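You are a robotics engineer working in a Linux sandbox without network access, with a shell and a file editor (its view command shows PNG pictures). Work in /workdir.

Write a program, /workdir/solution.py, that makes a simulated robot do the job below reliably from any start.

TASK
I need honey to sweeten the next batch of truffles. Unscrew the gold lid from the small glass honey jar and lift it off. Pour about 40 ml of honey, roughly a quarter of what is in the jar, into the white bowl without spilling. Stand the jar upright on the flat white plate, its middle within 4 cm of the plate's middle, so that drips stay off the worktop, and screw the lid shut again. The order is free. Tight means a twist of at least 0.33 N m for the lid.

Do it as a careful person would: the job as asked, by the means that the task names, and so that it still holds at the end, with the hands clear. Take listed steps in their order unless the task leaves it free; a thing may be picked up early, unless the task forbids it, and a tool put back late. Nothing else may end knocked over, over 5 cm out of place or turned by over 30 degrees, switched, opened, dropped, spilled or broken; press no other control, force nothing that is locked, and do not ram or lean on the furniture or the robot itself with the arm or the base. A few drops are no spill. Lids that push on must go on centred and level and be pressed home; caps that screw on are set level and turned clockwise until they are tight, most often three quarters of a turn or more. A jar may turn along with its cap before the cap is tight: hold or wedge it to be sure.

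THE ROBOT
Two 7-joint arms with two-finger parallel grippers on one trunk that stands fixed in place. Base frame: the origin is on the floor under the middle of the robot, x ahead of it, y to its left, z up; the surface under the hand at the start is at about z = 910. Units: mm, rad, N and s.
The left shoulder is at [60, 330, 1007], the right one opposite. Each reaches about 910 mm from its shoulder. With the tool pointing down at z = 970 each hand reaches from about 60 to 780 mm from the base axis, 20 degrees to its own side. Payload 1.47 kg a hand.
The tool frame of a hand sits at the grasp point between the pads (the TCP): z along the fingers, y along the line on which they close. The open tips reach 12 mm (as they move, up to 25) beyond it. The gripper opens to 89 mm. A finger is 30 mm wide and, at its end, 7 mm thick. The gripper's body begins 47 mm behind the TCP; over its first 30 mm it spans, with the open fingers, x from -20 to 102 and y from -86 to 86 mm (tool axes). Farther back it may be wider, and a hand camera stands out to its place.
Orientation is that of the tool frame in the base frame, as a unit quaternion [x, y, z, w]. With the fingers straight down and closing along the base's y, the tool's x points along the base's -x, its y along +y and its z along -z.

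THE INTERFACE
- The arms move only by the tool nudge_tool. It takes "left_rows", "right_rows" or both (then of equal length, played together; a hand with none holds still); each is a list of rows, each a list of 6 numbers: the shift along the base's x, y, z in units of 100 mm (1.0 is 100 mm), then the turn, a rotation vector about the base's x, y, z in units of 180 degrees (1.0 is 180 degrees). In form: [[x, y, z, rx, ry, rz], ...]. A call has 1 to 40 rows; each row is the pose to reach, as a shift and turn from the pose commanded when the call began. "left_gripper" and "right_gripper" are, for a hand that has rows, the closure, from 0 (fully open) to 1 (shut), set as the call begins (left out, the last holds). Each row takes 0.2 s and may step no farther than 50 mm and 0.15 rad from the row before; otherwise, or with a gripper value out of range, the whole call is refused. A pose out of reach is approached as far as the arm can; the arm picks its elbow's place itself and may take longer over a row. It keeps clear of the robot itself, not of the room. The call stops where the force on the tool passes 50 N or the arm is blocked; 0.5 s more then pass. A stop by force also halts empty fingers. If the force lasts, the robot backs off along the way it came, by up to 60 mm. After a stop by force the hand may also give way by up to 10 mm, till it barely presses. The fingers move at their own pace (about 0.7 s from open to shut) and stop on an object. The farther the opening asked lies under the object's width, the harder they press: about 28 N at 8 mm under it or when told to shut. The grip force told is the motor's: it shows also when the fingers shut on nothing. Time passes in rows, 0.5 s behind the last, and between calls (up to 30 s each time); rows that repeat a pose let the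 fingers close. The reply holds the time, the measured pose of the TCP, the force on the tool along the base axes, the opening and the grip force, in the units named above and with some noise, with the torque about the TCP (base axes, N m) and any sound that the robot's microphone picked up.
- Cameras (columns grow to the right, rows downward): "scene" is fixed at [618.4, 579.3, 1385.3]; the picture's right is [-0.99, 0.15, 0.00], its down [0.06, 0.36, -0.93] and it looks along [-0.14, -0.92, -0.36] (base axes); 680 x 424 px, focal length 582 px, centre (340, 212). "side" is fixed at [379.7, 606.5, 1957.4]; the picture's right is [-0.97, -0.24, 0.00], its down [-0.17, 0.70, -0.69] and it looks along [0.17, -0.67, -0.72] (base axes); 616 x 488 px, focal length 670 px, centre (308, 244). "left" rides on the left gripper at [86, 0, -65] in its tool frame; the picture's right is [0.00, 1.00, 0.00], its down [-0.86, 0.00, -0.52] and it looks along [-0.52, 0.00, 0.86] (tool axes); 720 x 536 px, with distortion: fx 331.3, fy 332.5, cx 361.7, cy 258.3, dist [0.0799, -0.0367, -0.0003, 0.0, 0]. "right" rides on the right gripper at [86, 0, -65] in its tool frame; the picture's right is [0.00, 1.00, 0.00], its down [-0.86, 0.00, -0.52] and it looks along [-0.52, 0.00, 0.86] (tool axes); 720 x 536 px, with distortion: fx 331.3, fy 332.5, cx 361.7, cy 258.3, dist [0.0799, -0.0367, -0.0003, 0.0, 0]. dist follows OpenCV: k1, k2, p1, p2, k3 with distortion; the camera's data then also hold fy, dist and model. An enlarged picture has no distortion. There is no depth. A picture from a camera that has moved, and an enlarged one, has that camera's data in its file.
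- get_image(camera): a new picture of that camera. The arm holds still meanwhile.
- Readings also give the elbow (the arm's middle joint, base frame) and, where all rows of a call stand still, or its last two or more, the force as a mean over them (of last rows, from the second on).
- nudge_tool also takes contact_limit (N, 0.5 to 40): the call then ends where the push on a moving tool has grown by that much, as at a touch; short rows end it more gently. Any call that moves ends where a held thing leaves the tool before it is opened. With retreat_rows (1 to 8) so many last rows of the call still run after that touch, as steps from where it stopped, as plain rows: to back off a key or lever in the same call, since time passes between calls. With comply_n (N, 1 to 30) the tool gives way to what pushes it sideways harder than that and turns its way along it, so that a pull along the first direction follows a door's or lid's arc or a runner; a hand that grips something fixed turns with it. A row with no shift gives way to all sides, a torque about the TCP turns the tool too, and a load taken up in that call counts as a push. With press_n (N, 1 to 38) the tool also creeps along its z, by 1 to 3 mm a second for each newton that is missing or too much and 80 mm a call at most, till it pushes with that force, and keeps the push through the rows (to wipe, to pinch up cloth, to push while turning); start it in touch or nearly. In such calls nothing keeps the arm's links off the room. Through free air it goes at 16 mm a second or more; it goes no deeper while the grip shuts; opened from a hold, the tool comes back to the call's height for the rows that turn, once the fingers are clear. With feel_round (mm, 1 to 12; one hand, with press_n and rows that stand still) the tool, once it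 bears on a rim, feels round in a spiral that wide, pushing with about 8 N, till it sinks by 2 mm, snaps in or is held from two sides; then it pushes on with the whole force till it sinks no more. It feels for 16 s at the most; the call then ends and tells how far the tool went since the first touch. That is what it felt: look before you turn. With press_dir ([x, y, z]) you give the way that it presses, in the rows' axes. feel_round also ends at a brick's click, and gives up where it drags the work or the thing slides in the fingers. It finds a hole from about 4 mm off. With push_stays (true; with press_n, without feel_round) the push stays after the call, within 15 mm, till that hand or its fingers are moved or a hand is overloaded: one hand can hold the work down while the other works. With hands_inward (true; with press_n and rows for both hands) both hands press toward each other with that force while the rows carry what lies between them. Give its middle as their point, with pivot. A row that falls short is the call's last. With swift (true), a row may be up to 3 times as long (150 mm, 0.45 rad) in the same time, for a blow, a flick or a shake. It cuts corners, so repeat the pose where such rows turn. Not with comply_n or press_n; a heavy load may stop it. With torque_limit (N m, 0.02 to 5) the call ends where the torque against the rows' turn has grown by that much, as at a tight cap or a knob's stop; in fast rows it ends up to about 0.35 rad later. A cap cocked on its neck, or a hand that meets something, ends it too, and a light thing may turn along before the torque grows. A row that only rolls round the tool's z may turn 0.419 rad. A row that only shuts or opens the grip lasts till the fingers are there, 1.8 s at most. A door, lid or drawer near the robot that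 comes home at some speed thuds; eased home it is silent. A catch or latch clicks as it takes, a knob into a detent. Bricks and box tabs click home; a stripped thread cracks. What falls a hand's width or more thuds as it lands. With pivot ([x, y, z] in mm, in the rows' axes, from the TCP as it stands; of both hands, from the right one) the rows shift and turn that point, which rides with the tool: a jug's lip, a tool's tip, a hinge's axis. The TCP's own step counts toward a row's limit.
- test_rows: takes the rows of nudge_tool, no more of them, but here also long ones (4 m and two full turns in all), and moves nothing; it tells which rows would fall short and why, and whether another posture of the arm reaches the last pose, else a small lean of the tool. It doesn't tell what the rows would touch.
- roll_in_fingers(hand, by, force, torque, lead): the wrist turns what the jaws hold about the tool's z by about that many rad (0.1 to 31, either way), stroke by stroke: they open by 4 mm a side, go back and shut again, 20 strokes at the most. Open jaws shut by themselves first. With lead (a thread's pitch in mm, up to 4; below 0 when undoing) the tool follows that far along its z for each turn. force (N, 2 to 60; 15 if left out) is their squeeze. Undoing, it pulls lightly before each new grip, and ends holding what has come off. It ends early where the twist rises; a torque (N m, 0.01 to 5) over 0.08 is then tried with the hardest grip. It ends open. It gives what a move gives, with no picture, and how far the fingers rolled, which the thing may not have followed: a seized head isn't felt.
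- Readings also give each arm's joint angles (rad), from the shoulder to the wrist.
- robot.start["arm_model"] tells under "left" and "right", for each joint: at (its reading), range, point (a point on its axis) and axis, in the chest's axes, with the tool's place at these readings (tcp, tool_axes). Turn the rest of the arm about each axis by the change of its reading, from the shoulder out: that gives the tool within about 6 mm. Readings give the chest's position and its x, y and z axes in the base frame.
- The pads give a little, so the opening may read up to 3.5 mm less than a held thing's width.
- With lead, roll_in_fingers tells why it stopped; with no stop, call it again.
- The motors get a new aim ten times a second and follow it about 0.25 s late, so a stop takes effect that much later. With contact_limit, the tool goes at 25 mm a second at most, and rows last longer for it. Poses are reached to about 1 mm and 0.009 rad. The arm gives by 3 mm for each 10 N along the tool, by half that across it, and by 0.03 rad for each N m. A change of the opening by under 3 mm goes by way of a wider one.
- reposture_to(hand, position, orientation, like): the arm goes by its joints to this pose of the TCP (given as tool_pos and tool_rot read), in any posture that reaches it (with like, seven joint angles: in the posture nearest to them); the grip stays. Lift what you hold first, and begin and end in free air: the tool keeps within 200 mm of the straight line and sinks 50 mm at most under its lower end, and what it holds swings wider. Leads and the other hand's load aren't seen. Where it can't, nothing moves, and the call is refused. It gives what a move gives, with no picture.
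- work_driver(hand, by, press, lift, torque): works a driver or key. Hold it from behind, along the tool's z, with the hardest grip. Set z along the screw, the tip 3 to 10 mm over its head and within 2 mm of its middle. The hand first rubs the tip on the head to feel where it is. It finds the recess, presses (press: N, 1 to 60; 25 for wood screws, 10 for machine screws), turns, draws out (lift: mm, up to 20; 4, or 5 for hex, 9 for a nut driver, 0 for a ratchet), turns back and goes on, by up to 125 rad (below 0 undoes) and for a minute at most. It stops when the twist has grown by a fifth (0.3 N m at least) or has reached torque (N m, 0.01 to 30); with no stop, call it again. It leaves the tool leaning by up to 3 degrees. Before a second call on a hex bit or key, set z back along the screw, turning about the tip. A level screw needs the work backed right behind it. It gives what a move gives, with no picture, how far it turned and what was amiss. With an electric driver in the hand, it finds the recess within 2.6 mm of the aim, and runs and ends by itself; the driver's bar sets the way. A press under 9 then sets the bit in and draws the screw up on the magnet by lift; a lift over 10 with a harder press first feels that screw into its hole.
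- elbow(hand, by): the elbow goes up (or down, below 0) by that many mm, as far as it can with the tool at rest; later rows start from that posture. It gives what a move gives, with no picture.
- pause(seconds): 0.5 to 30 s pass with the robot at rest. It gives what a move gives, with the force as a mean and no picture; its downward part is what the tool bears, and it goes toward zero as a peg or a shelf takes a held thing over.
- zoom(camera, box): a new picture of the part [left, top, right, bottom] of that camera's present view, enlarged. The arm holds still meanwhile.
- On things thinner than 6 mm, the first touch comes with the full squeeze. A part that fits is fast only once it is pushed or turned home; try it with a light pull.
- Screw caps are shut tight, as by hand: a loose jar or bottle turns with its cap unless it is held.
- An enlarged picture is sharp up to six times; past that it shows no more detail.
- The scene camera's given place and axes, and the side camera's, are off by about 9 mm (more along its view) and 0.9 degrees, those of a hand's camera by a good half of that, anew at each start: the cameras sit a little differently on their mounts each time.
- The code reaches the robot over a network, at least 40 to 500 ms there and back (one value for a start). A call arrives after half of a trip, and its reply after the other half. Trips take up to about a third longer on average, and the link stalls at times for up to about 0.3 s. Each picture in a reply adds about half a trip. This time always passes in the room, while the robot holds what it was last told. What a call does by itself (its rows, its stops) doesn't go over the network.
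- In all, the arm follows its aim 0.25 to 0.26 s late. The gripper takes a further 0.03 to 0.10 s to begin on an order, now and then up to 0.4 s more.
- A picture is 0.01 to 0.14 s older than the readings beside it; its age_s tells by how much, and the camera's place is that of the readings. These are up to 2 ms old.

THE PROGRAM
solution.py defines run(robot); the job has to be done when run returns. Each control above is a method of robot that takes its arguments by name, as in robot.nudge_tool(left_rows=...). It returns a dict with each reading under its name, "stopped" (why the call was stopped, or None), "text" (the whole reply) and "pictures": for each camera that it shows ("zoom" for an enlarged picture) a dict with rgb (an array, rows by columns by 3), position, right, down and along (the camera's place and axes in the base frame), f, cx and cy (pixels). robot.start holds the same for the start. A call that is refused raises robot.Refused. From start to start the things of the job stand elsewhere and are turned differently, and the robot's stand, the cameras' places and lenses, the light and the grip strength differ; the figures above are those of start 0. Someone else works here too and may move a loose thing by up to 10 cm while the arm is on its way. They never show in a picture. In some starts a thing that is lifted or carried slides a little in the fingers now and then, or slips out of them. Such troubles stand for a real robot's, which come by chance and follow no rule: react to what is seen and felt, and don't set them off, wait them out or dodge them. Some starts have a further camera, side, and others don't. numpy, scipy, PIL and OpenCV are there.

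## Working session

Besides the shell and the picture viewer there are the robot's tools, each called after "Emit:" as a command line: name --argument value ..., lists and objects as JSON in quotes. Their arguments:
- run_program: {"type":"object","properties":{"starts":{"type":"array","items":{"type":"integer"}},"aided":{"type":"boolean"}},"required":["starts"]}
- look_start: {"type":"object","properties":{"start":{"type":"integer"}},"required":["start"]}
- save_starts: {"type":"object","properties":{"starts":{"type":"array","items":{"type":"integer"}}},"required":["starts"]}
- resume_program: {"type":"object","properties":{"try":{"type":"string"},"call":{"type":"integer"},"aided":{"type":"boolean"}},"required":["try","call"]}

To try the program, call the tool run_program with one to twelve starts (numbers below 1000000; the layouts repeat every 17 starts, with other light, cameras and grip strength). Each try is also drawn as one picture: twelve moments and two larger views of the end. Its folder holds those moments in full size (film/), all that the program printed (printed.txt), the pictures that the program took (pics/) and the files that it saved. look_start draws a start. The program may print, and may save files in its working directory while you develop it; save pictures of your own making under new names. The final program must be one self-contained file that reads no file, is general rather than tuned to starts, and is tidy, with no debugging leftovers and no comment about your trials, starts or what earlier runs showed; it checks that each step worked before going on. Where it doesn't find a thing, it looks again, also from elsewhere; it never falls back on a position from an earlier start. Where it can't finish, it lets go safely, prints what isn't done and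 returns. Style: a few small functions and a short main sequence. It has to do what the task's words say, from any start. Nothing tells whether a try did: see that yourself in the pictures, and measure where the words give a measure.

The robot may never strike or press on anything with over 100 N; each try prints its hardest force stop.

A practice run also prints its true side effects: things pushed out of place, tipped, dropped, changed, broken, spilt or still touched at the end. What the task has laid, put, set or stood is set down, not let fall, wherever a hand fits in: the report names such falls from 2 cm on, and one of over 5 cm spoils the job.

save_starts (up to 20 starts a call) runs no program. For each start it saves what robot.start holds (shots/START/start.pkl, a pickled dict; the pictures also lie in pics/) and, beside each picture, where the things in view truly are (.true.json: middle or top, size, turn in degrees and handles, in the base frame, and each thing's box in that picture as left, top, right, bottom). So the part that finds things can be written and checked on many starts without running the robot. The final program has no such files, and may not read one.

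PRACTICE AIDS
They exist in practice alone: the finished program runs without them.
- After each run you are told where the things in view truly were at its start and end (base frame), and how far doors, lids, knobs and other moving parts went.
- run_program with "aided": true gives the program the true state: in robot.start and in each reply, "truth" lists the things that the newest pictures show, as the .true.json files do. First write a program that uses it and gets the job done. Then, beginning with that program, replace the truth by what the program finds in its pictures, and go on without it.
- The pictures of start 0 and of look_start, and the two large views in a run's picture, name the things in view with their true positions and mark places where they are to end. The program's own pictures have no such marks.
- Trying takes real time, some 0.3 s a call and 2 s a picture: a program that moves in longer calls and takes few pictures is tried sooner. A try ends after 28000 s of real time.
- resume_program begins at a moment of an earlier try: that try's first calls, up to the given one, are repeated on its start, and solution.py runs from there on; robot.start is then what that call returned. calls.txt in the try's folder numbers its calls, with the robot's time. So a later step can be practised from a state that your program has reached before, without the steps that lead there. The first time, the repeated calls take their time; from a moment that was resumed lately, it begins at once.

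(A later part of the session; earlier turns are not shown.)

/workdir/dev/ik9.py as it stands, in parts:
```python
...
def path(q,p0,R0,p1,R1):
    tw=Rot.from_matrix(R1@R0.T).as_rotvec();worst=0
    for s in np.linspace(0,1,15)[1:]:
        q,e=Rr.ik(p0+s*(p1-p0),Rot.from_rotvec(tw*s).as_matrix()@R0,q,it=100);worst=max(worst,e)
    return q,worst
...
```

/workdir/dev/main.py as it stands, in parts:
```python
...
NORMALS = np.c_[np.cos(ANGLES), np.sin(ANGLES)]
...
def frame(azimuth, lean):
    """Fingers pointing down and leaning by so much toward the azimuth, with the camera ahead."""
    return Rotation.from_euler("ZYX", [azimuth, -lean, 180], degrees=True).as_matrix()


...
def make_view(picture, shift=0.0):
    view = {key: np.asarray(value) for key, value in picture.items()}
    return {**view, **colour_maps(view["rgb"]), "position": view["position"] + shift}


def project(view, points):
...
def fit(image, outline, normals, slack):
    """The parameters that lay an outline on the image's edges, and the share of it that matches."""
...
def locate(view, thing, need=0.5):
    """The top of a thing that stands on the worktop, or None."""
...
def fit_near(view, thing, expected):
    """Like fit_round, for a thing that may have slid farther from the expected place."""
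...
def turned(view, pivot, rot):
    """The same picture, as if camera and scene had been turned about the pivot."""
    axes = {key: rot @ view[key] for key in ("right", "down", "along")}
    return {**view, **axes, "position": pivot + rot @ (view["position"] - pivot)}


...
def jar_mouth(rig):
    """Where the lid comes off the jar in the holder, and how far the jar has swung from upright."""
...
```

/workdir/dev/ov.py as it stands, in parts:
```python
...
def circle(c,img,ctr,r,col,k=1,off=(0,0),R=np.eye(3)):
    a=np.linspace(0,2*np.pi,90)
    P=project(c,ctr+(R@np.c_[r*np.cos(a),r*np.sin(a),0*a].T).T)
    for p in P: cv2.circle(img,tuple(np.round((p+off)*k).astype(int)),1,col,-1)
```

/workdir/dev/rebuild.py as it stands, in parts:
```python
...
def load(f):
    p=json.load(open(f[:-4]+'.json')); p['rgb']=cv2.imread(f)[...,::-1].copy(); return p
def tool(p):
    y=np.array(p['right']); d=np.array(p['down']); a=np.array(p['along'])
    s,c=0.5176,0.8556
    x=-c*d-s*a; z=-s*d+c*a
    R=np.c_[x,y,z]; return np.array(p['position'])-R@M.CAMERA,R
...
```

View /tmp/m150.png

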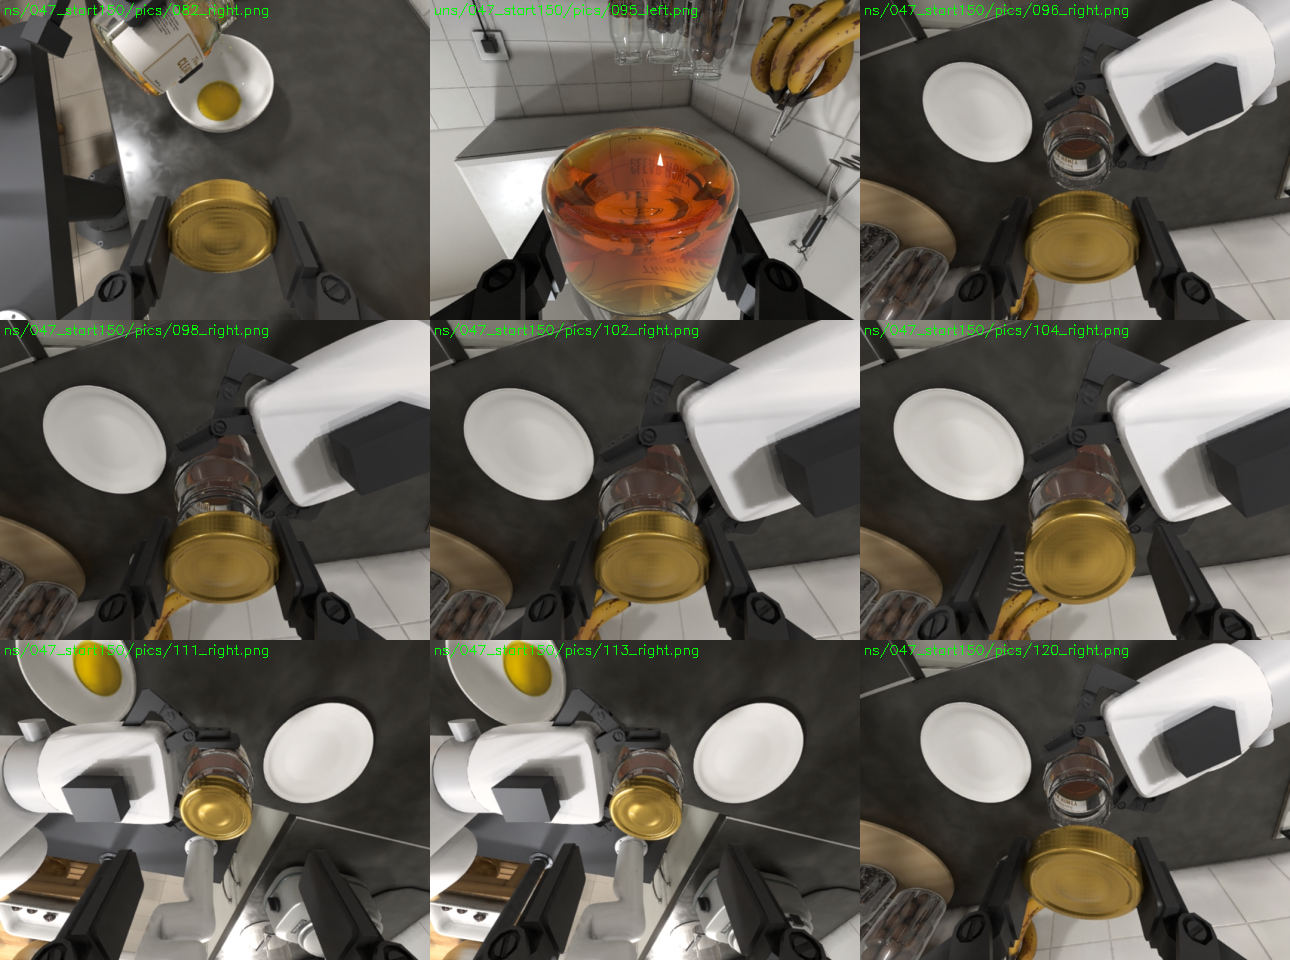

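```bash
cd /workdir && cat dev/dbg.py; echo ------; cat dev/rebuild.py; echo ------; cat dev/r5.py; echo -----; cat dev/r7.py; echo ----; cat dev/fx0.py
```

```text
import pickle as _pk
np.set_printoptions(precision=1, suppress=True, linewidth=220)
_f = open('log.txt', 'w', buffering=1)
def log(*a): print('   #', *a, file=_f)
_n = [0]
class _Proxy:
    def __init__(s, robot): s._r = robot; s.start = robot.start; s.Refused = robot.Refused
    def __getattr__(s, control):
        def call(**args):
            o = getattr(s._r, control)(**args); _n[0] += 1
            a = {k: (len(v) if 'rows' in k else v) for k, v in args.items() if k not in ('position', 'orientation', 'like')}
            t = f"[{_n[0]}] t{o.get('t')} {control} {a}"
            if control in ('get_image', 'zoom'):
                p = list(o['pictures'].values())[0]
                cv2.imwrite(f'v{_n[0]:03d}.png', p['rgb'][..., ::-1])
                _pk.dump(({k: v for k, v in p.items() if k != 'rgb'}, {k: v for k, v in s._last.items() if k not in ('pictures', 'arm_model')}), open(f'v{_n[0]:03d}.pkl', 'wb'))
                print(t, *[f"{x['name']} {x['centre']} tilt {x.get('tilt')} yaw {x.get('yaw')};" for x in o.get('truth', []) if x['name'] in ('lid', 'honey jar', 'cereal bowl') and 'centre' in x], file=_f); return o
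            if 'left_tool_pos' not in o:
                print(t, o['text'], file=_f); return o
            s._last = o
            for h in ('left', 'right'):
                t += f"\n      {h[0].upper()} p{o[h+'_tool_pos']} F{o.get(h+'_mean force', o[h+'_ft_force'])} T{o[h+'_ft_torque']} w{o[h+'_width']} g{o[h+'_grasp_force']} q{np.round(o[h+'_joint angles'],1)}"
            extra = [l for l in o['text'].split('\n') if l and not l.startswith(('t:', 'left_', 'right_', 'chest', 'head')) and 'joints allow' not in l]
            print(t, *extra, sep='\n      ', file=_f)
            return o
        return call
_init = Rig.__init__
def _init2(self, robot):
    p = _Proxy(robot); p._last = robot.start; _init(self, p)
Rig.__init__ = _init2

def _wrap(name, show):
    f = globals()[name]
    def g(*a, **k):
        try: r = f(*a, **k)
        except Failure as e:
            log(name, 'FAILURE', e); raise
        log(name, show(a, r)); return r
    globals()[name] = g
_nm = lambda a: a[1]['name']
_wrap('locate', lambda a, r: f"{_nm(a)} {r}")
_wrap('fit_round', lambda a, r: f"{_nm(a)} {r[0]} match {r[1]:.2f}")
_wrap('fit_sides', lambda a, r: f"{r[0]} tilt {r[1]:.1f}")
for _k in ('calibrate_camera', 'clear_spot', 'weigh', 'jar_mouth', 'grips_fast', 'tighten', 'present_jar', 'seat_lid', 'unscrew', 'pick_jar', 'hand_over', 'locate_fallen', 'carry', 'stand_up', 'find_dropped', 'top_is_up', 'turn_over', 'fetch_lid', 'lid_on_neck', 'pinch_lid'):
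    _wrap(_k, lambda a, r: r)
def _step(name):
    f = globals()[name]
    def g(rig):
        try: f(rig)
        except (Failure, rig.robot.Refused) as e:
            log('STEP', name, 'FAILED', e); print(f'[{_n[0]}] retry {name}: {e}'); raise
        log('STEP', name, 'done')
    globals()[name] = g
for _k in ('get_ready', 'open_jar', 'pour', 'close_jar', 'place_jar', 'let_go'): _step(_k)
------
"""Rebuild the Rig's knowledge from a run's pictures."""
import sys, json, glob; sys.path.insert(0,'dev')
import main as M, numpy as np, cv2
def load(f):
    p=json.load(open(f[:-4]+'.json')); p['rgb']=cv2.imread(f)[...,::-1].copy(); return p
def tool(p):
    y=np.array(p['right']); d=np.array(p['down']); a=np.array(p['along'])
    s,c=0.5176,0.8556
    x=-c*d-s*a; z=-s*d+c*a
    R=np.c_[x,y,z]; return np.array(p['position'])-R@M.CAMERA,R
if __name__=='__main__':
    d=sys.argv[1]
    fs=sorted(f for f in glob.glob(d+'/pics/*.png') if '000_' not in f)
    rows,seen=[],[]
    for f in fs[1:4]:
        p=load(f); spot=M.locate(M.make_view(p),M.LID)
        if spot is None: continue
        rows.append(np.c_[np.eye(3)[:,:2],-tool(p)[1]]); seen.append(spot-M.UP*(M.TABLE+99))
    cs=np.linalg.lstsq(np.vstack(rows),np.hstack(seen),rcond=None)[0][2:]
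    i=[k for k,f in enumerate(fs) if 'left' in f][0]
    p=load(fs[i-1]); pos,R=tool(p); top=M.track(M.make_view(p,R@cs),M.LID,pos); come=R
    pl=load(fs[i]); hs=np.zeros(3)
    class G:
        def pose(s,h): return tool(pl)
        def look(s,h): return M.make_view(pl,tool(pl)[1]@hs)
    for _ in range(2): hs=hs+(top-M.jar_mouth(G())[0])@tool(pl)[1]
    st={}
    for th in (M.BOWL,M.PLATE):
        for f in fs[4:7]:
            p=load(f); t=M.locate(M.make_view(p,tool(p)[1]@cs),th)
            if t is not None: st.setdefault(th['name'],t.round(1).tolist())
    from scipy.spatial.transform import Rotation as Ro
    w=tool(pl)[0]
    print('STATE =',dict(cs=cs.round(2).tolist(),hs=hs.round(2).tolist(),come=Ro.from_matrix(come).as_quat().round(4).tolist(),work=[round(w[0],-1),round(w[1],-1),1171.],**st))
------

def _resume(robot, S):
    rig = Rig.__new__(Rig); rig.robot = _Proxy(robot); rig.robot._last = robot.start; rig.state = robot.start
    rig.camera_shift = {CAPPER: np.array(S['cs']), HOLDER: np.array(S['hs'])}
    rig.come_off = Rotation.from_quat(S['come']).as_matrix(); rig.work = np.array(S['work'])
    rig.seen = dict(lid=np.array(S['work']), bowl=np.array(S['bowl']), plate=np.array(S['plate']))
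    rig.full, rig.pour_tilt = None, POUR_TILT
    return rig
STATE = {'cs': [5.55, 5.52, -8.25], 'hs': [-1.35, -4.14, 7.17], 'come': [0.1273, 0.9918, 0.0064, 0.0038], 'work': [(540.0), (-240.0), 1171.0], 'bowl': [738.3, 47.4, 979.3], 'plate': [565.7, -426.6, 930.8]}
ATTEMPTS = 3
def run(robot):
    rig = _resume(robot, STATE)
    if attempt(rig, close_jar, "screw the lid shut"):
        attempt(rig, place_jar, "stand the jar on the plate")
        attempt(rig, let_go, "let go")
_g = Rig.grip
def _g2(self, hand, c):
    _g(self, hand, c)
    if self.pose(CAPPER)[0][2] < 1000: self.robot.get_image(camera=CAPPER)
Rig.grip = _g2
-----
STATE = {'cs': [0.75, -1.25, -8.89], 'hs': [1.76, -1.68, -0.44], 'come': [0.0476, 0.9988, 0.0075, 0.0076], 'work': [520.0, -180.0, 1171.0], 'bowl': [695.3, -143.1, 979.4], 'plate': [577.5, -411.5, 929.8]}
ATTEMPTS = 3
def run(robot):
    rig = _resume(robot, STATE)
    # fixture: swing the jar further in the holder
    mouth = present_jar(rig, UPRIGHT); above = rig.pose(CAPPER)[0]
    seat_lid(rig, mouth, frame(WORK_AZIMUTH - 90, 0))
    rig.do("nudge_tool", right_rows=STILL, press_n=4, push_stays=True)
    rig.look()
    rig.steer(HOLDER, rig.pose(HOLDER)[0], turn(SIDE[:, 1], 24) @ SIDE, swing=0.03)
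    rig.look()
    rig.move(CAPPER, above, UPRIGHT)
    log('FIXTURE done')
    if attempt(rig, close_jar, "screw the lid shut"):
        pass
----

# Test fixture: lets the lid go at one moment, and gives one stale position each for the lid, bowl and plate.
_POS = [[(549, -85), (729, -58), (621, -382)], [(466, -222), (694, -143), (576, -410)], [(402, -87), (399, 53), (723, -168)], [(544, -209), (738, 45), (564, -429)], [(660, -301), (516, -8), (440, -487)], [(458, -223), (617, -114), (540, -480)], [(532, -170), (552, 23), (612, -373)], [(335, -434), (626, -335), (440, -592)], [(678, -222), (669, -22), (444, -423)], [(703, -160), (524, -163), (495, -429)], [(622, -242), (480, -29), (588, -415)], [(730, -232), (594, -33), (540, -483)], [(447, -173), (754, -77), (469, -379)], [(647, -144), (486, 33), (536, -353)], [(443, -270), (578, -52), (540, -458)], [(725, -85), (477, -50), (583, -388)], [(690, -237), (682, -45), (445, -353)]]
_run = run
def run(robot):
    jar = [x['centre'] for x in robot.start['truth'] if x['name'] == 'honey jar' and 'centre' in x][0]
    n = int(np.argmin([np.hypot(p[0][0] - jar[0], p[0][1] - jar[1]) for p in _POS])); mode = 9
    print('layout', n, 'mode', mode); done = set(); G = globals()
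    def once(k):
        if k in done: return False
        done.add(k); return True
    def drop(rig):
        log('FIXTURE drop'); rig.grip(CAPPER, 0.2); rig.grip(CAPPER, 1)
    _shift = Rig.shift
    def shift(self, hand, by, **o):
        if mode == 0 and o.get('step') == 5 and once('drop'):
            _shift(self, hand, by * 0.8, **o); drop(self); return 'left the tool'
        return _shift(self, hand, by, **o)
    Rig.shift = shift
    _serve = G['serve']
    def serve(rig, bowl):
        if mode == 1 and once('drop'): drop(rig)
        return _serve(rig, bowl)
    G['serve'] = serve
    _present = G['present_jar']
    def present_jar(rig, rot):
        if mode == 2 and once('drop'): drop(rig); raise Failure('left the tool')
        r = _present(rig, rot)
        if mode == 3 and once('drop'): drop(rig); raise Failure('left the tool')
        return r
    G['present_jar'] = present_jar
    _find = G['find']; count = {}
    off = np.array([np.cos(n * 1.3), np.sin(n * 1.3), 0]) * (40 + 20 * (n % 4))
    def find(rig, thing, *a, **k):
        top = _find(rig, thing, *a, **k); c = count[thing['name']] = count.get(thing['name'], 0) + 1
        if (thing['name'], c) in (('lid', 2), ('bowl', 2), ('plate', 1)):
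            log('FIXTURE stale', thing['name'], off); top = rig.seen[thing['name']] = top + off
        return top
    G['find'] = find
    _run(robot)
```

```bash
cd /workdir && python dev/rebuild.py runs/047_start150 && cat > dev/tl.py <<'EOF'
import sys; sys.path.insert(0,'dev')
import main as M, numpy as np, cv2, glob
from rebuild import load, tool
from scipy.spatial.transform import Rotation as Ro
np.set_printoptions(precision=1, suppress=True, linewidth=200)
def fit_free(view, thing, top, rv0=np.zeros(3)):
    def outline(p):
        R = Ro.from_rotvec(np.radians(rv0 + np.r_[p[3:], 0])).as_matrix()
        pts = top + p[:3] + np.vstack([M.CIRCLE * r - M.UP * d for r, d in thing['profile']]) @ R.T
        px = M.project(view, pts)
        return px[np.argmax(px @ M.NORMALS.T, axis=0)]
    p, match = M.fit(view[thing['colour']], outline, M.NORMALS, (30, 30, 30, 30, 30))
    return top + p[:3], rv0[:2] + p[3:], match, outline(p)
if __name__ == '__main__':
    d = sys.argv[1]; cs = np.array(eval(sys.argv[2])); hs = np.array(eval(sys.argv[3])); outs=[]
    for n in sys.argv[4:]:
        f = glob.glob(f'{d}/pics/{n}_*.png')[0]; p = load(f); pos, R = tool(p)
        if 'left' in f:
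            class G:
                def pose(s, h): return pos, R
                def look(s, h): return M.make_view(p, R @ hs)
            print(n, 'holder', pos, 'mouth', M.jar_mouth(G())); continue
        v = M.make_view(p, R @ cs)
        top, match = M.fit_near(v, M.LID, pos if pos[2] < 1230 or 'x' else pos)
        t2, tilt, m2, px = fit_free(v, M.LID, top)
        print(n, 'tcp', pos, 'level fit', top, f'{match:.2f}', '| free', t2, 'tilt', tilt, f'{m2:.2f}', 'in tool', (t2 - pos) @ R)
        im = cv2.imread(f)
        for q in px: cv2.circle(im, (int(q[0]), int(q[1])), 1, (0, 0, 255), -1)
        outs.append(im[250:530, 220:520])
    while len(outs)%4: outs.append(outs[0]*0)
    cv2.imwrite('/tmp/tl.png', np.vstack([np.hstack(outs[i:i+4]) for i in range(0,len(outs),4)]))
EOF
```

```text
STATE = {'cs': [7.53, -2.87, 0.15], 'hs': [-6.66, 0.84, 1.22], 'come': [0.1312, 0.9913, 0.0045, -0.0002], 'work': [np.float64(540.0), np.float64(-260.0), 1171.0], 'bowl': [578.6, -52.5, 978.6], 'plate': [539.7, -459.5, 930.6]}
```

```bash
cd /workdir && python dev/tl.py runs/047_start150 "[7.53,-2.87,0.15]" "[-6.66,0.84,1.22]" 044 045 095 096 098 102 104 110 113 119 120 124
```

```text
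044 tcp [ 539.  -260.3 1180.3] level fit [ 538.2 -260.  1178.8] 0.82 | free [ 538.  -259.8 1179.1] tilt [-0.1  0.6] 0.82 in tool [1.1 0.2 1.2]
045 holder [ 539.3 -260.7 1110.4] mouth (array([ 538.1, -259.9, 1178.8]), np.float64(-0.099464256247999))
095 holder [ 539.9 -260.7 1113. ] mouth (array([ 538.6, -259.7, 1180.5]), np.float64(-0.0005168156987656043))
096 tcp [ 539.7 -260.2 1238.9] level fit [ 541.5 -260.8 1242.4] 0.49 | free [ 540.3 -260.3 1243.7] tilt [0.8 2.4] 0.69 in tool [-0.7  0.1 -4.9]
098 tcp [ 536.2 -258.9 1196.2] level fit [ 537.7 -259.4 1200.4] 0.53 | free [ 537.  -259.1 1201.1] tilt [0.8 2. ] 0.69 in tool [-0.8  0.1 -4.9]
102 tcp [ 537.1 -258.3 1176.3] level fit [ 538.6 -258.7 1180.4] 0.57 | free [ 537.8 -258.4 1181.2] tilt [0.9 2. ] 0.79 in tool [-0.7  0.1 -4.9]
104 tcp [ 537.3 -258.3 1175.9] level fit [ 545.9 -262.6 1175. ] 0.44 | free [ 540.1 -259.1 1176.4] tilt [-5.5 -3.3] 0.60 in tool [-2.9  0.  -0.5]
110 holder [ 540.2 -259.8 1112.8] mouth (array([ 539. , -258.9, 1180.4]), np.float64(0.10016214999590486))
113 tcp [ 539.8 -260.6 1237.8] level fit [ 534.  -259.  1172.1] 0.00 | free [ 536.5 -256.9 1177.9] tilt [-7.8 -9.1] 0.78 in tool [-2.4 -4.6 59.9]
119 holder [ 539.7 -261.1 1112.1] mouth (array([ 538.4, -259.7, 1179.8]), np.float64(-0.35941599886199344))
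120 tcp [ 537.3 -260.7 1237.9] level fit [ 547.4 -256.3 1236.1] 0.28 | free [ 533.4 -260.6 1243.7] tilt [9.1 2.7] 0.92 in tool [ 3.8 -0.9 -5.8]
124 tcp [ 539.4 -260.5 1238.1] level fit [ 547.7 -256.9 1236.7] 0.22 | free [ 535.5 -260.5 1243.9] tilt [9.  2.7] 0.83 in tool [ 3.8 -0.9 -5.8]
```

View /tmp/tl.png

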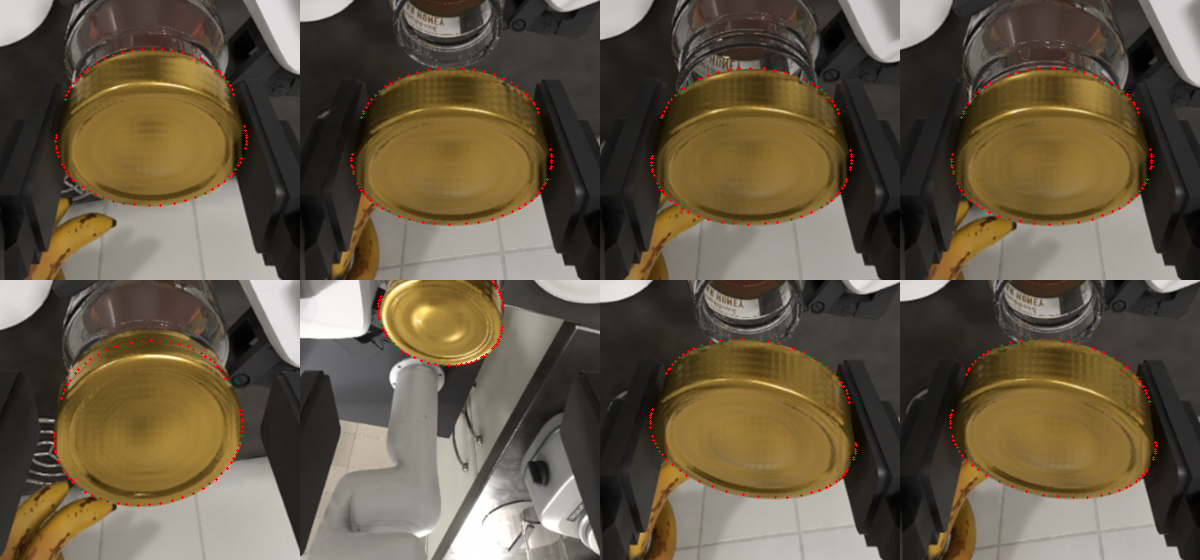

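```bash
cd /workdir && ls runs | sed 's/_start.*//' | sort | uniq -c | tail -22 | tr '\n' ' '; cat > dev/slides.py <<'EOF'
import sys; sys.path.insert(0,'dev')
import main as M, numpy as np, cv2, glob
from rebuild import load, tool
from tl import fit_free
from multiprocessing import Pool
def one(d):
    try:
        fs=sorted(f for f in glob.glob(d+'/pics/*.png') if '000_' not in f)
        rows,seen=[],[]
        for f in fs[1:4]:
            p=load(f); spot=M.locate(M.make_view(p),M.LID)
            if spot is None: continue
            rows.append(np.c_[np.eye(3)[:,:2],-tool(p)[1]]); seen.append(spot-M.UP*(M.TABLE+99))
        cs=np.linalg.lstsq(np.vstack(rows),np.hstack(seen),rcond=None)[0][2:]
        L=[k for k,f in enumerate(fs) if 'left' in f]
        out=d[5:]
        for k in (L[0]-1, L[2]+1, L[2]+3):
            p=load(fs[k]); pos,R=tool(p); v=M.make_view(p,R@cs)
            top,m=M.fit_near(v,M.LID,pos); t2,tilt,m2,_=fit_free(v,M.LID,top)
            out+=f" | {(t2-pos)@R} t{(np.r_[tilt,0]@R)[:2]} {m:.2f} {m2:.2f}"
        return out+f' n{len(L)}'
    except Exception as e: return d+' '+repr(e)
if __name__=='__main__':
    with Pool(4) as P:
        for o in P.map(one, sys.argv[1:]): print(o)
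EOF
nproc; python dev/slides.py runs/046_* runs/047_* $(ls -d runs/*_start10[2-9] runs/*_start11[0-8])
```

```text
     12 026       4 027       1 028      12 029      12 030       5 031       1 032       1 033       1 034       1 035       1 036       1 037       1 038       1 039       8 040       4 041       1 042       1 043       1 044       1 045       9 046      12 047 2
046_start132 | [-1.1  0.3  2.3] t[0.3 1.1] 0.83 0.82 | [-1.5  0.1  2.5] t[0.  1.1] 0.79 0.85 | [-1.2  0.3  2.3] t[1.  1.1] 0.72 0.86 n4
046_start133 | [0.8 0.  2.1] t[0.7 0.5] 0.71 0.78 | [ -0.5   0.2 -10. ] t[0.3 0.6] 0.64 0.71 | [ -0.4   0.2 -10.1] t[0.5 0.9] 0.71 0.81 n4
046_start134 | [-1.8 -0.1  1.4] t[0.7 0.9] 0.81 0.89 | [-2.3 -0.3  1.4] t[0.4 0.9] 0.67 0.75 | [-2.  -0.2  1.2] t[0.4 0.7] 0.82 0.83 n5
046_start135 | [-0.9 -0.5  2.6] t[-0.1  0.4] 0.81 0.81 | [-1.5 -0.4  2.8] t[0.2 0.3] 0.81 0.83 | [-1.4 -0.5  2.7] t[-0.2  0.7] 0.85 0.82 n4
046_start136 | [0.1 0.1 2.1] t[0.3 1. ] 0.81 0.83 | [-0.7 -0.   2.1] t[-0.4  0.8] 0.76 0.79 | [-0.3  0.2  1.8] t[0.2 0.8] 0.74 0.83 n4
046_start137 | [ 0.4 -0.3  0.3] t[0.5 1.3] 0.83 0.88 | [-0.6 -0.5  1. ] t[0.2 0.9] 0.82 0.85 | [ 0.2 -0.2  0.4] t[0.4 0.8] 0.88 0.93 n4
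046_start138 | [ 0.1 -0.6  2.8] t[0.  0.2] 0.83 0.86 | [-1.1 -0.8  0.2] t[-0.2 -0.1] 0.69 0.71 | [-0.2 -0.5 -3.2] t[ 0.4 -0.2] 0.81 0.89 n5
046_start139 | [-0.2 -0.5  2.7] t[-0.   0.5] 0.79 0.81 | [-0.8 -0.6  2.9] t[-0.4  0.9] 0.68 0.71 | [-0.5 -0.5  2.8] t[-0.5  0.3] 0.76 0.78 n5
046_start140 | [-0.4  0.8  1.9] t[0.2 1. ] 0.78 0.75 | [13.7  6.9 21. ] t[0. 0.] 0.00 0.00 | [-23.6  19.2 -17.5] t[0. 0.] 0.00 0.00 n5
047_start141 | [0.2 0.1 1.9] t[0.4 1.5] 0.85 0.93 | [-0.2  0.1  2.1] t[0.6 1.5] 0.65 0.75 | [0.3 0.1 2.1] t[0.5 0.3] 0.88 0.88 n4
047_start142 | [-0.8  0.   0.7] t[0.2 1.2] 0.79 0.82 | [-1.1  0.1  0.8] t[0.2 1. ] 0.79 0.82 | [-1.2  0.   0.8] t[0.2 0.7] 0.74 0.82 n4
047_start143 | [-0.2 -0.2  1.6] t[-0.1  0.3] 0.89 0.90 | [-0.8 -0.1  1.8] t[0.3 0.6] 0.89 0.88 | [-0.6 -0.3  1.9] t[-0.1 -0.2] 0.83 0.86 n5
047_start144 | [-1.3 -0.1  2.7] t[-0.5  1. ] 0.82 0.85 | [-3.6  0.1 -7.6] t[0.6 3.5] 0.46 0.74 | [-3.7  0.  -7.6] t[0.7 3.5] 0.49 0.72 n4
047_start145 | [-2.1  0.5  1.4] t[-0.2 -0.5] 0.85 0.88 | [-2.2  0.6  1.3] t[ 0.8 -0.5] 0.65 0.68 | [-2.1  0.6 -2.3] t[ 0.6 -2.6] 0.60 0.76 n5
047_start146 | [-0.4 -0.1  3.2] t[0.4 0. ] 0.85 0.81 | [ -1.7  -0.3 -11. ] t[-0.1  1.2] 0.74 0.76 | [ -1.3  -0.1 -11.4] t[0.4 1.3] 0.68 0.83 n4
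047_start147 | [0.5 0.4 1.9] t[ 0.4 -0.2] 0.88 0.89 | [-0.7  0.3 -2.2] t[0.5 0.6] 0.71 0.76 | [-0.6  0.4 -2.3] t[0.4 0.5] 0.72 0.83 n5
047_start148 | [-0.2  1.2  3.1] t[1.1 0.1] 0.75 0.83 | [-0.6  1.2  3. ] t[1.  0.9] 0.78 0.82 | [-0.4  1.2  3. ] t[1.1 0.5] 0.78 0.82 n4
047_start149 | [-1.3  0.5  3.5] t[0.7 0.5] 0.81 0.81 | [-1.4  0.5  3.4] t[0.8 0.7] 0.76 0.86 | [-1.3  0.6  3.5] t[ 1.  -0.1] 0.83 0.82 n4
047_start150 | [1.1 0.2 1.2] t[0.2 0.5] 0.82 0.82 | [-0.7  0.1 -4.9] t[-0.2  2.5] 0.49 0.69 | [-0.7  0.1 -4.9] t[-0.4  2.1] 0.58 0.79 n9
047_start151 | [-0.   0.3  2.9] t[ 0.6 -0.3] 0.78 0.76 | [-0.1  0.4  2.9] t[0.3 0. ] 0.69 0.76 | [-0.1  0.4  2.8] t[ 1.2 -0.2] 0.72 0.74 n4
047_start152 | [-0.5  0.1  4. ] t[0.6 0.6] 0.79 0.90 | [-1.3 -0.2  4.3] t[0.  0.2] 0.81 0.82 | [-0.6 -0.   3.8] t[0.4 0.6] 0.88 0.88 n5
030_start102 | [1.1 0.3 5.6] t[0.6 0.7] 0.71 0.75 | [24.6  1.  23.7] t[ 0.5 -3.7] 0.33 0.40 | [-0.2  0.2 -0.1] t[0.3 0.7] 0.67 0.75 n5
030_start103 | [-0.7  0.3  3.3] t[0.4 1.5] 0.81 0.89 | [-1.2  0.2  3.5] t[0.3 1.8] 0.78 0.88 | [-0.8  0.4  3.2] t[0.6 1.7] 0.78 0.85 n4
030_start104 | [-1.1 -0.6  1.2] t[-0.5  0.4] 0.83 0.79 | [-1.7 -0.8  1.3] t[-0.8  0.3] 0.82 0.82 | [-1.2 -0.6  1.1] t[-0.6 -0. ] 0.83 0.82 n5
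030_start106 | [-0.9 -0.1  2.3] t[ 0.3 -0.3] 0.75 0.78 | [-0.9 -0.2  2.2] t[0.3 0.4] 0.69 0.68 | [-1.  -0.1  2.1] t[0.1 0.3] 0.81 0.82 n4
030_start107 | [-1.5 -0.1  1.6] t[-0.2  1. ] 0.81 0.88 | [-1.6 -0.   1.7] t[0.1 0.5] 0.75 0.79 | [-1.5  0.1  1.4] t[0.2 1.2] 0.79 0.92 n4
030_start109 | [-0.4  0.5  2.5] t[0.4 0.4] 0.82 0.79 | [-1.2  0.6 -4.8] t[ 0.4 -1.1] 0.67 0.72 | [-1.2  0.6 -4.9] t[0.5 0.2] 0.69 0.76 n4
030_start111 | [-0.8  1.1  0.4] t[ 1.3 -0.4] 0.72 0.72 | [-1.1  1.3  0.5] t[1.7 0.1] 0.60 0.64 | [-0.9  1.2  0.4] t[1.4 0.1] 0.78 0.79 n5
030_start114 | [-0.2  0.6  2.2] t[0.9 0.9] 0.78 0.82 | [22.1  3.6 -0.8] t[0.2 1.1] 0.38 0.39 | [-0.3  0.7  2.1] t[0.9 0.8] 0.81 0.79 n6
030_start115 | [-0.7 -0.   2.9] t[0.4 0.9] 0.72 0.86 | [-1.2 -0.2  3.1] t[ 0.4 -0.2] 0.83 0.79 | [-1.  -0.1  2.9] t[0.5 0.6] 0.83 0.89 n4
030_start116 | [-0.1  0.4  2. ] t[0.3 0.7] 0.76 0.82 | [-0.5  0.5  2. ] t[0.6 1. ] 0.67 0.72 | [-0.2  0.4  2.1] t[-0.2  0.7] 0.81 0.83 n5
030_start117 | [ 0.4 -0.4  0.4] t[-0.2  0.3] 0.82 0.81 | [ 0.1 -0.5  0.5] t[-0.4  0. ] 0.65 0.67 | [ 0.1 -0.6  0.6] t[-0.1  0.2] 0.68 0.72 n4
030_start118 | [-1.6 -0.8  1.3] t[0.1 1.8] 0.71 0.86 | [-2.3 -0.9  1.7] t[-0.1  1.3] 0.74 0.81 | [-1.9 -0.9  1.4] t[-0.2  0.9] 0.78 0.78 n4
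runs/031_start105 IndexError('list index out of range')
031_start108 | [0.7 0.8 2.1] t[1.  0.1] 0.75 0.83 | [0.6 1.  2.1] t[ 1.7 -0.7] 0.82 0.83 | [0.7 1.  2.1] t[1.4 0.2] 0.74 0.82 n5
031_start110 | [0.  0.1 2.1] t[0.1 1. ] 0.82 0.88 | [-0.9 -0.   0.6] t[0.  1.3] 0.76 0.82 | [-0.7  0.1  0.5] t[0.2 0.6] 0.79 0.88 n4
031_start112 | [-0.2 -0.5  0.9] t[-0.1  1.1] 0.82 0.85 | [-1.3 -0.7 -1.3] t[-0.9  2.6] 0.64 0.83 | [-1.  -0.6 -1.6] t[0.2 2.7] 0.53 0.82 n5
031_start113 | [-1.2  0.8  1.1] t[1.  1.3] 0.76 0.86 | [-1.6  0.7  1.3] t[1.  1.4] 0.68 0.82 | [-1.7  0.7  1.3] t[0.7 1.3] 0.79 0.96 n4
runs/032_start105 ValueError('need at least one array to concatenate')
runs/033_start105 ValueError('need at least one array to concatenate')
runs/034_start105 ValueError('need at least one array to concatenate')
runs/035_start105 ValueError('need at least one array to concatenate')
runs/036_start105 ValueError('need at least one array to concatenate')
runs/037_start105 ValueError('need at least one array to concatenate')
runs/038_start105 ValueError('need at least one array to concatenate')
runs/039_start105 ValueError('need at least one array to concatenate')
```

```bash
cd /workdir && cat > dev/slides2.py <<'EOF'
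import sys; sys.path.insert(0,'dev')
import main as M, numpy as np, cv2, glob
from rebuild import load, tool
from tl import fit_free
from multiprocessing import Pool
def one(d):
    fs=sorted(f for f in glob.glob(d+'/pics/*.png') if '000_' not in f)
    rows,seen=[],[]
    for f in fs[1:4]:
        p=load(f); spot=M.locate(M.make_view(p),M.LID)
        if spot is None: continue
        rows.append(np.c_[np.eye(3)[:,:2],-tool(p)[1]]); seen.append(spot-M.UP*(M.TABLE+99))
    cs=np.linalg.lstsq(np.vstack(rows),np.hstack(seen),rcond=None)[0][2:]
    L=[k for k,f in enumerate(fs) if 'left' in f]
    out=d[5:]
    for k in range(L[0]-1, len(fs)-4):
        if 'left' in fs[k]: out+=' L'; continue
        p=load(fs[k]); pos,R=tool(p); v=M.make_view(p,R@cs)
        v=M.turned(v,pos,M.frame(0,0)@R.T)
        top,m=M.fit_near(v,M.LID,pos); t2,tilt,m2,_=fit_free(v,M.LID,top)
        out+=f" {(t2-pos)[2]:.0f}" + (f"/{np.hypot(*tilt):.0f}°" if np.hypot(*tilt)>2 else '') + ('?' if m2<0.5 else '')
    return out
if __name__=='__main__':
    with Pool(2) as P:
        for o in P.map(one, sys.argv[1:]): print(o)
EOF
python dev/slides2.py runs/046_start133 runs/046_start138 runs/047_start14[4567] runs/047_start150 runs/030_start109 runs/031_start112 runs/031_start110 runs/046_start132 runs/046_start135
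```

```text
046_start133 -2 L L 1/4° 3 3 3 3 3 3 3 L 10 10 10 8 -2 L -2
046_start138 -3 L L -4/3° 0 0 0 0 0 0 0 L -0 3 3 L 3 L -1/5°
047_start144 -3 L L -2 2 2/2° 2/2° 2 2 2 2/2° L 8/3° 8/3° 8/3° 5 -3 L -4
047_start145 -1 L L -1/2° -2 -1 -1 -1 -1 -1 -1 L -1 2/3° 2/3° L 2/3° L 1
047_start146 -3 L L -2 4 4 5 5 5 4 5 L 11 11 11 7 -2 L -2
047_start147 -2 L L -2 -2 -2 -2 -2 -2 -2 -2 L 2 2 2 L 2 L 1
047_start150 -1 L L -1 -2 -2 -2 -2 -2 -2 -2 L 5/2° 5/2° 5/2° 1/11° L -60/12° -60/11° L 6/9° L 6/9° L
030_start109 -3 L L -0 5/2° 5/2° 5/2° 5/2° 5/2° 5/2° 5/2° L 5 5 5 5 -2 L -2
031_start112 -1 L L -1 -1 -1 -1 -1 -1 -1 -1 L 2/3° 2/3° 2/2° L 2 L 1
031_start110 -2 L L -2 -2 -2 -2 -2 -2 -2 -2 L -1 -1 -1 L -0
046_start132 -2 L L -2 -2 -2 -2 -2 -2 -2 -2 L -2 -2 -2 L -3
046_start135 -3 L L -3 -3 -3 -3 -3 -3 -3 -3 L -3 -3 -3 L -4
```

```bash
cd /workdir && cat > dev/tl2.py <<'EOF'
import sys; sys.path.insert(0,'dev')
import main as M, numpy as np, cv2, glob
from rebuild import load, tool
from tl import fit_free
from scipy.spatial.transform import Rotation as Ro
from multiprocessing import Pool
def cal(d):
    fs=sorted(f for f in glob.glob(d+'/pics/*.png') if '000_' not in f)
    rows,seen=[],[]
    for f in fs[1:4]:
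        p=load(f); spot=M.locate(M.make_view(p),M.LID)
        if spot is None: continue
        rows.append(np.c_[np.eye(3)[:,:2],-tool(p)[1]]); seen.append(spot-M.UP*(M.TABLE+99))
    return fs, np.linalg.lstsq(np.vstack(rows),np.hstack(seen),rcond=None)[0][2:]
def both(f,cs,expected=None):
    p=load(f); pos,R=tool(p); v=M.make_view(p,R@cs)
    top,m=M.fit_near(v,M.LID,pos if expected is None else expected); t2,tilt,m2,_=fit_free(v,M.LID,top)
    ax=Ro.from_rotvec(np.r_[tilt,0],degrees=True).apply(M.UP)
    return pos,R,top,m,t2+14*(M.UP-ax),tilt,m2
def one(d):
    fs,cs=cal(d); L=[k for k,f in enumerate(fs) if 'left' in f]
    pl=load(fs[L[0]]); hs=np.zeros(3); r0=both(fs[L[0]-1],cs)
    def mouth(f,hs):
        pl=load(f)
        class G:
            def pose(s,h): return tool(pl)
            def look(s,h): return M.make_view(pl,tool(pl)[1]@hs)
        return M.jar_mouth(G())[0]
    for _ in range(2): hs=hs+(r0[2]-mouth(fs[L[0]],hs))@tool(pl)[1]
    mo=mouth(fs[L[2]],hs)
    rs=[both(fs[L[2]+k],cs) for k in (1,2,3)]
    out=f"{d[5:]} come-off free-level {r0[4]-r0[2]} | in tool, vs come-off: level {(rs[1][2]-rs[1][0])@rs[1][1]-(r0[2]-r0[0])@r0[1]} free {(rs[1][4]-rs[1][0])@rs[1][1]-(r0[4]-r0[0])@r0[1]} | at touch: tcp-mouth {rs[2][0][2]-mo[2]:.1f} lid-mouth {rs[2][4]-mo-(r0[4]-r0[2])} depth {rs[2][4][2]-rs[2][0][2]:.1f}"
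    return out
if __name__=='__main__':
    with Pool(2) as P:
        for o in P.map(one, sys.argv[1:]): print(o)
EOF
python dev/tl2.py runs/046_start13[2-9] runs/047_start* runs/030_start109 runs/031_start112
```

```text
046_start132 come-off free-level [-0.5  0.1  0.4] | in tool, vs come-off: level [ 0.   0.  -0.1] free [-0.1  0.  -0.1] | at touch: tcp-mouth -0.6 lid-mouth [ 1.  -0.7 -3.3] depth -2.3
046_start133 come-off free-level [-0.3  0.   0.3] | in tool, vs come-off: level [ -1.6   0.  -11.9] free [ -1.2   0.2 -12.2] | at touch: tcp-mouth -13.4 lid-mouth [ 0.7 -1.8 -3.6] depth 10.1
046_start134 come-off free-level [-0.4  0.1  0.4] | in tool, vs come-off: level [-0.4 -0.  -0.1] free [-0.4 -0.  -0.1] | at touch: tcp-mouth 1.6 lid-mouth [-0.1 -0.3  0. ] depth -1.2
046_start135 come-off free-level [-0.2  0.1  0.2] | in tool, vs come-off: level [-0.3  0.   0. ] free [-0.4  0.   0.2] | at touch: tcp-mouth -3.1 lid-mouth [-0.4 -0.4 -6.1] depth -2.7
046_start136 come-off free-level [-0.4  0.1  0.4] | in tool, vs come-off: level [-0.3 -0.  -0.4] free [-0.1  0.1 -0.5] | at touch: tcp-mouth -3.6 lid-mouth [ 1.3 -4.6 -5.7] depth -1.8
046_start137 come-off free-level [-0.6  0.1  0.6] | in tool, vs come-off: level [-0.5 -0.1  0.3] free [-1.  -0.1  0.7] | at touch: tcp-mouth -6.2 lid-mouth [-0.4  0.4 -7.1] depth -0.4
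046_start138 come-off free-level [-0.1  0.   0.1] | in tool, vs come-off: level [-0.6 -0.2 -6. ] free [-0.9 -0.2 -5.7] | at touch: tcp-mouth -2.4 lid-mouth [-0.8 -1.5  0.6] depth 3.2
046_start139 come-off free-level [-0.2  0.1  0.2] | in tool, vs come-off: level [-0.3  0.   0.2] free [-0.4  0.   0.2] | at touch: tcp-mouth 3.5 lid-mouth [-0.9 -0.6  0.5] depth -2.8
047_start141 come-off free-level [-0.5  0.1  0.6] | in tool, vs come-off: level [-0.4 -0.   0.1] free [-0.5  0.   0.2] | at touch: tcp-mouth -4.5 lid-mouth [-0.4  0.  -7.1] depth -2.1
047_start142 come-off free-level [-0.6  0.1  0.5] | in tool, vs come-off: level [-0.2 -0.1 -0.1] free [-0.3 -0.1 -0. ] | at touch: tcp-mouth -5.1 lid-mouth [-0.4  0.3 -6.4] depth -0.8
047_start143 come-off free-level [-0.1  0.   0.1] | in tool, vs come-off: level [-0.4  0.   0.1] free [-0.5  0.   0.1] | at touch: tcp-mouth 2.6 lid-mouth [0.5 1.4 0.5] depth -1.9
047_start144 come-off free-level [-0.4  0.2  0.4] | in tool, vs come-off: level [-3.4 -0.3 -9.8] free [ -1.6   0.  -10.5] | at touch: tcp-mouth -11.0 lid-mouth [-1.6  0.4 -3.8] depth 7.6
047_start145 come-off free-level [ 0.2 -0.1 -0.2] | in tool, vs come-off: level [ 0.3 -0.3 -4.3] free [-0.6 -0.2 -3.6] | at touch: tcp-mouth -2.9 lid-mouth [-0.6 -0.9 -0.4] depth 2.3
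047_start146 come-off free-level [-0.1  0.   0.1] | in tool, vs come-off: level [ -1.3  -0.  -14. ] free [ -0.7   0.  -14.5] | at touch: tcp-mouth -13.4 lid-mouth [-0.6 -0.3 -2.1] depth 11.4
047_start147 come-off free-level [ 0. -0. -0.] | in tool, vs come-off: level [-1.4 -0.  -3.8] free [-1.2  0.  -3.9] | at touch: tcp-mouth -1.4 lid-mouth [1.5 1.6 0.9] depth 2.3
047_start148 come-off free-level [ 0. -0. -0.] | in tool, vs come-off: level [-0.  -0.  -0.3] free [ 0.  -0.  -0.3] | at touch: tcp-mouth -4.9 lid-mouth [ 0.5 -0.2 -7.8] depth -3.0
047_start149 come-off free-level [-0.2  0.   0.2] | in tool, vs come-off: level [ 0.   0.1 -0.2] free [ 0.1  0.1 -0.2] | at touch: tcp-mouth -2.3 lid-mouth [ 0.5 -0.4 -6. ] depth -3.5
047_start150 come-off free-level [-0.3  0.1  0.3] | in tool, vs come-off: level [-2.4 -0.2 -5.6] free [-1.5 -0.  -6. ] | at touch: tcp-mouth -4.2 lid-mouth [-1.   1.4  0.5] depth 4.9
047_start151 come-off free-level [ 0.2 -0.1 -0.2] | in tool, vs come-off: level [-0.  -0.1 -0. ] free [ 0.1  0.  -0.1] | at touch: tcp-mouth -3.6 lid-mouth [-0.1  1.  -6.2] depth -2.8
047_start152 come-off free-level [-0.4  0.1  0.3] | in tool, vs come-off: level [-0.3 -0.1 -0. ] free [-0.5 -0.2  0.1] | at touch: tcp-mouth 4.6 lid-mouth [0.3 0.9 0.5] depth -3.8
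030_start109 come-off free-level [-0.2  0.   0.2] | in tool, vs come-off: level [-0.4 -0.  -8. ] free [-1.2  0.1 -7.3] | at touch: tcp-mouth -10.4 lid-mouth [ 0.8 -0.2 -5.8] depth 4.9
031_start112 come-off free-level [-0.5  0.2  0.5] | in tool, vs come-off: level [-0.9 -0.2 -2.2] free [-0.3 -0.1 -2.7] | at touch: tcp-mouth -1.5 lid-mouth [ 0.9  0.3 -0.4] depth 1.6
```

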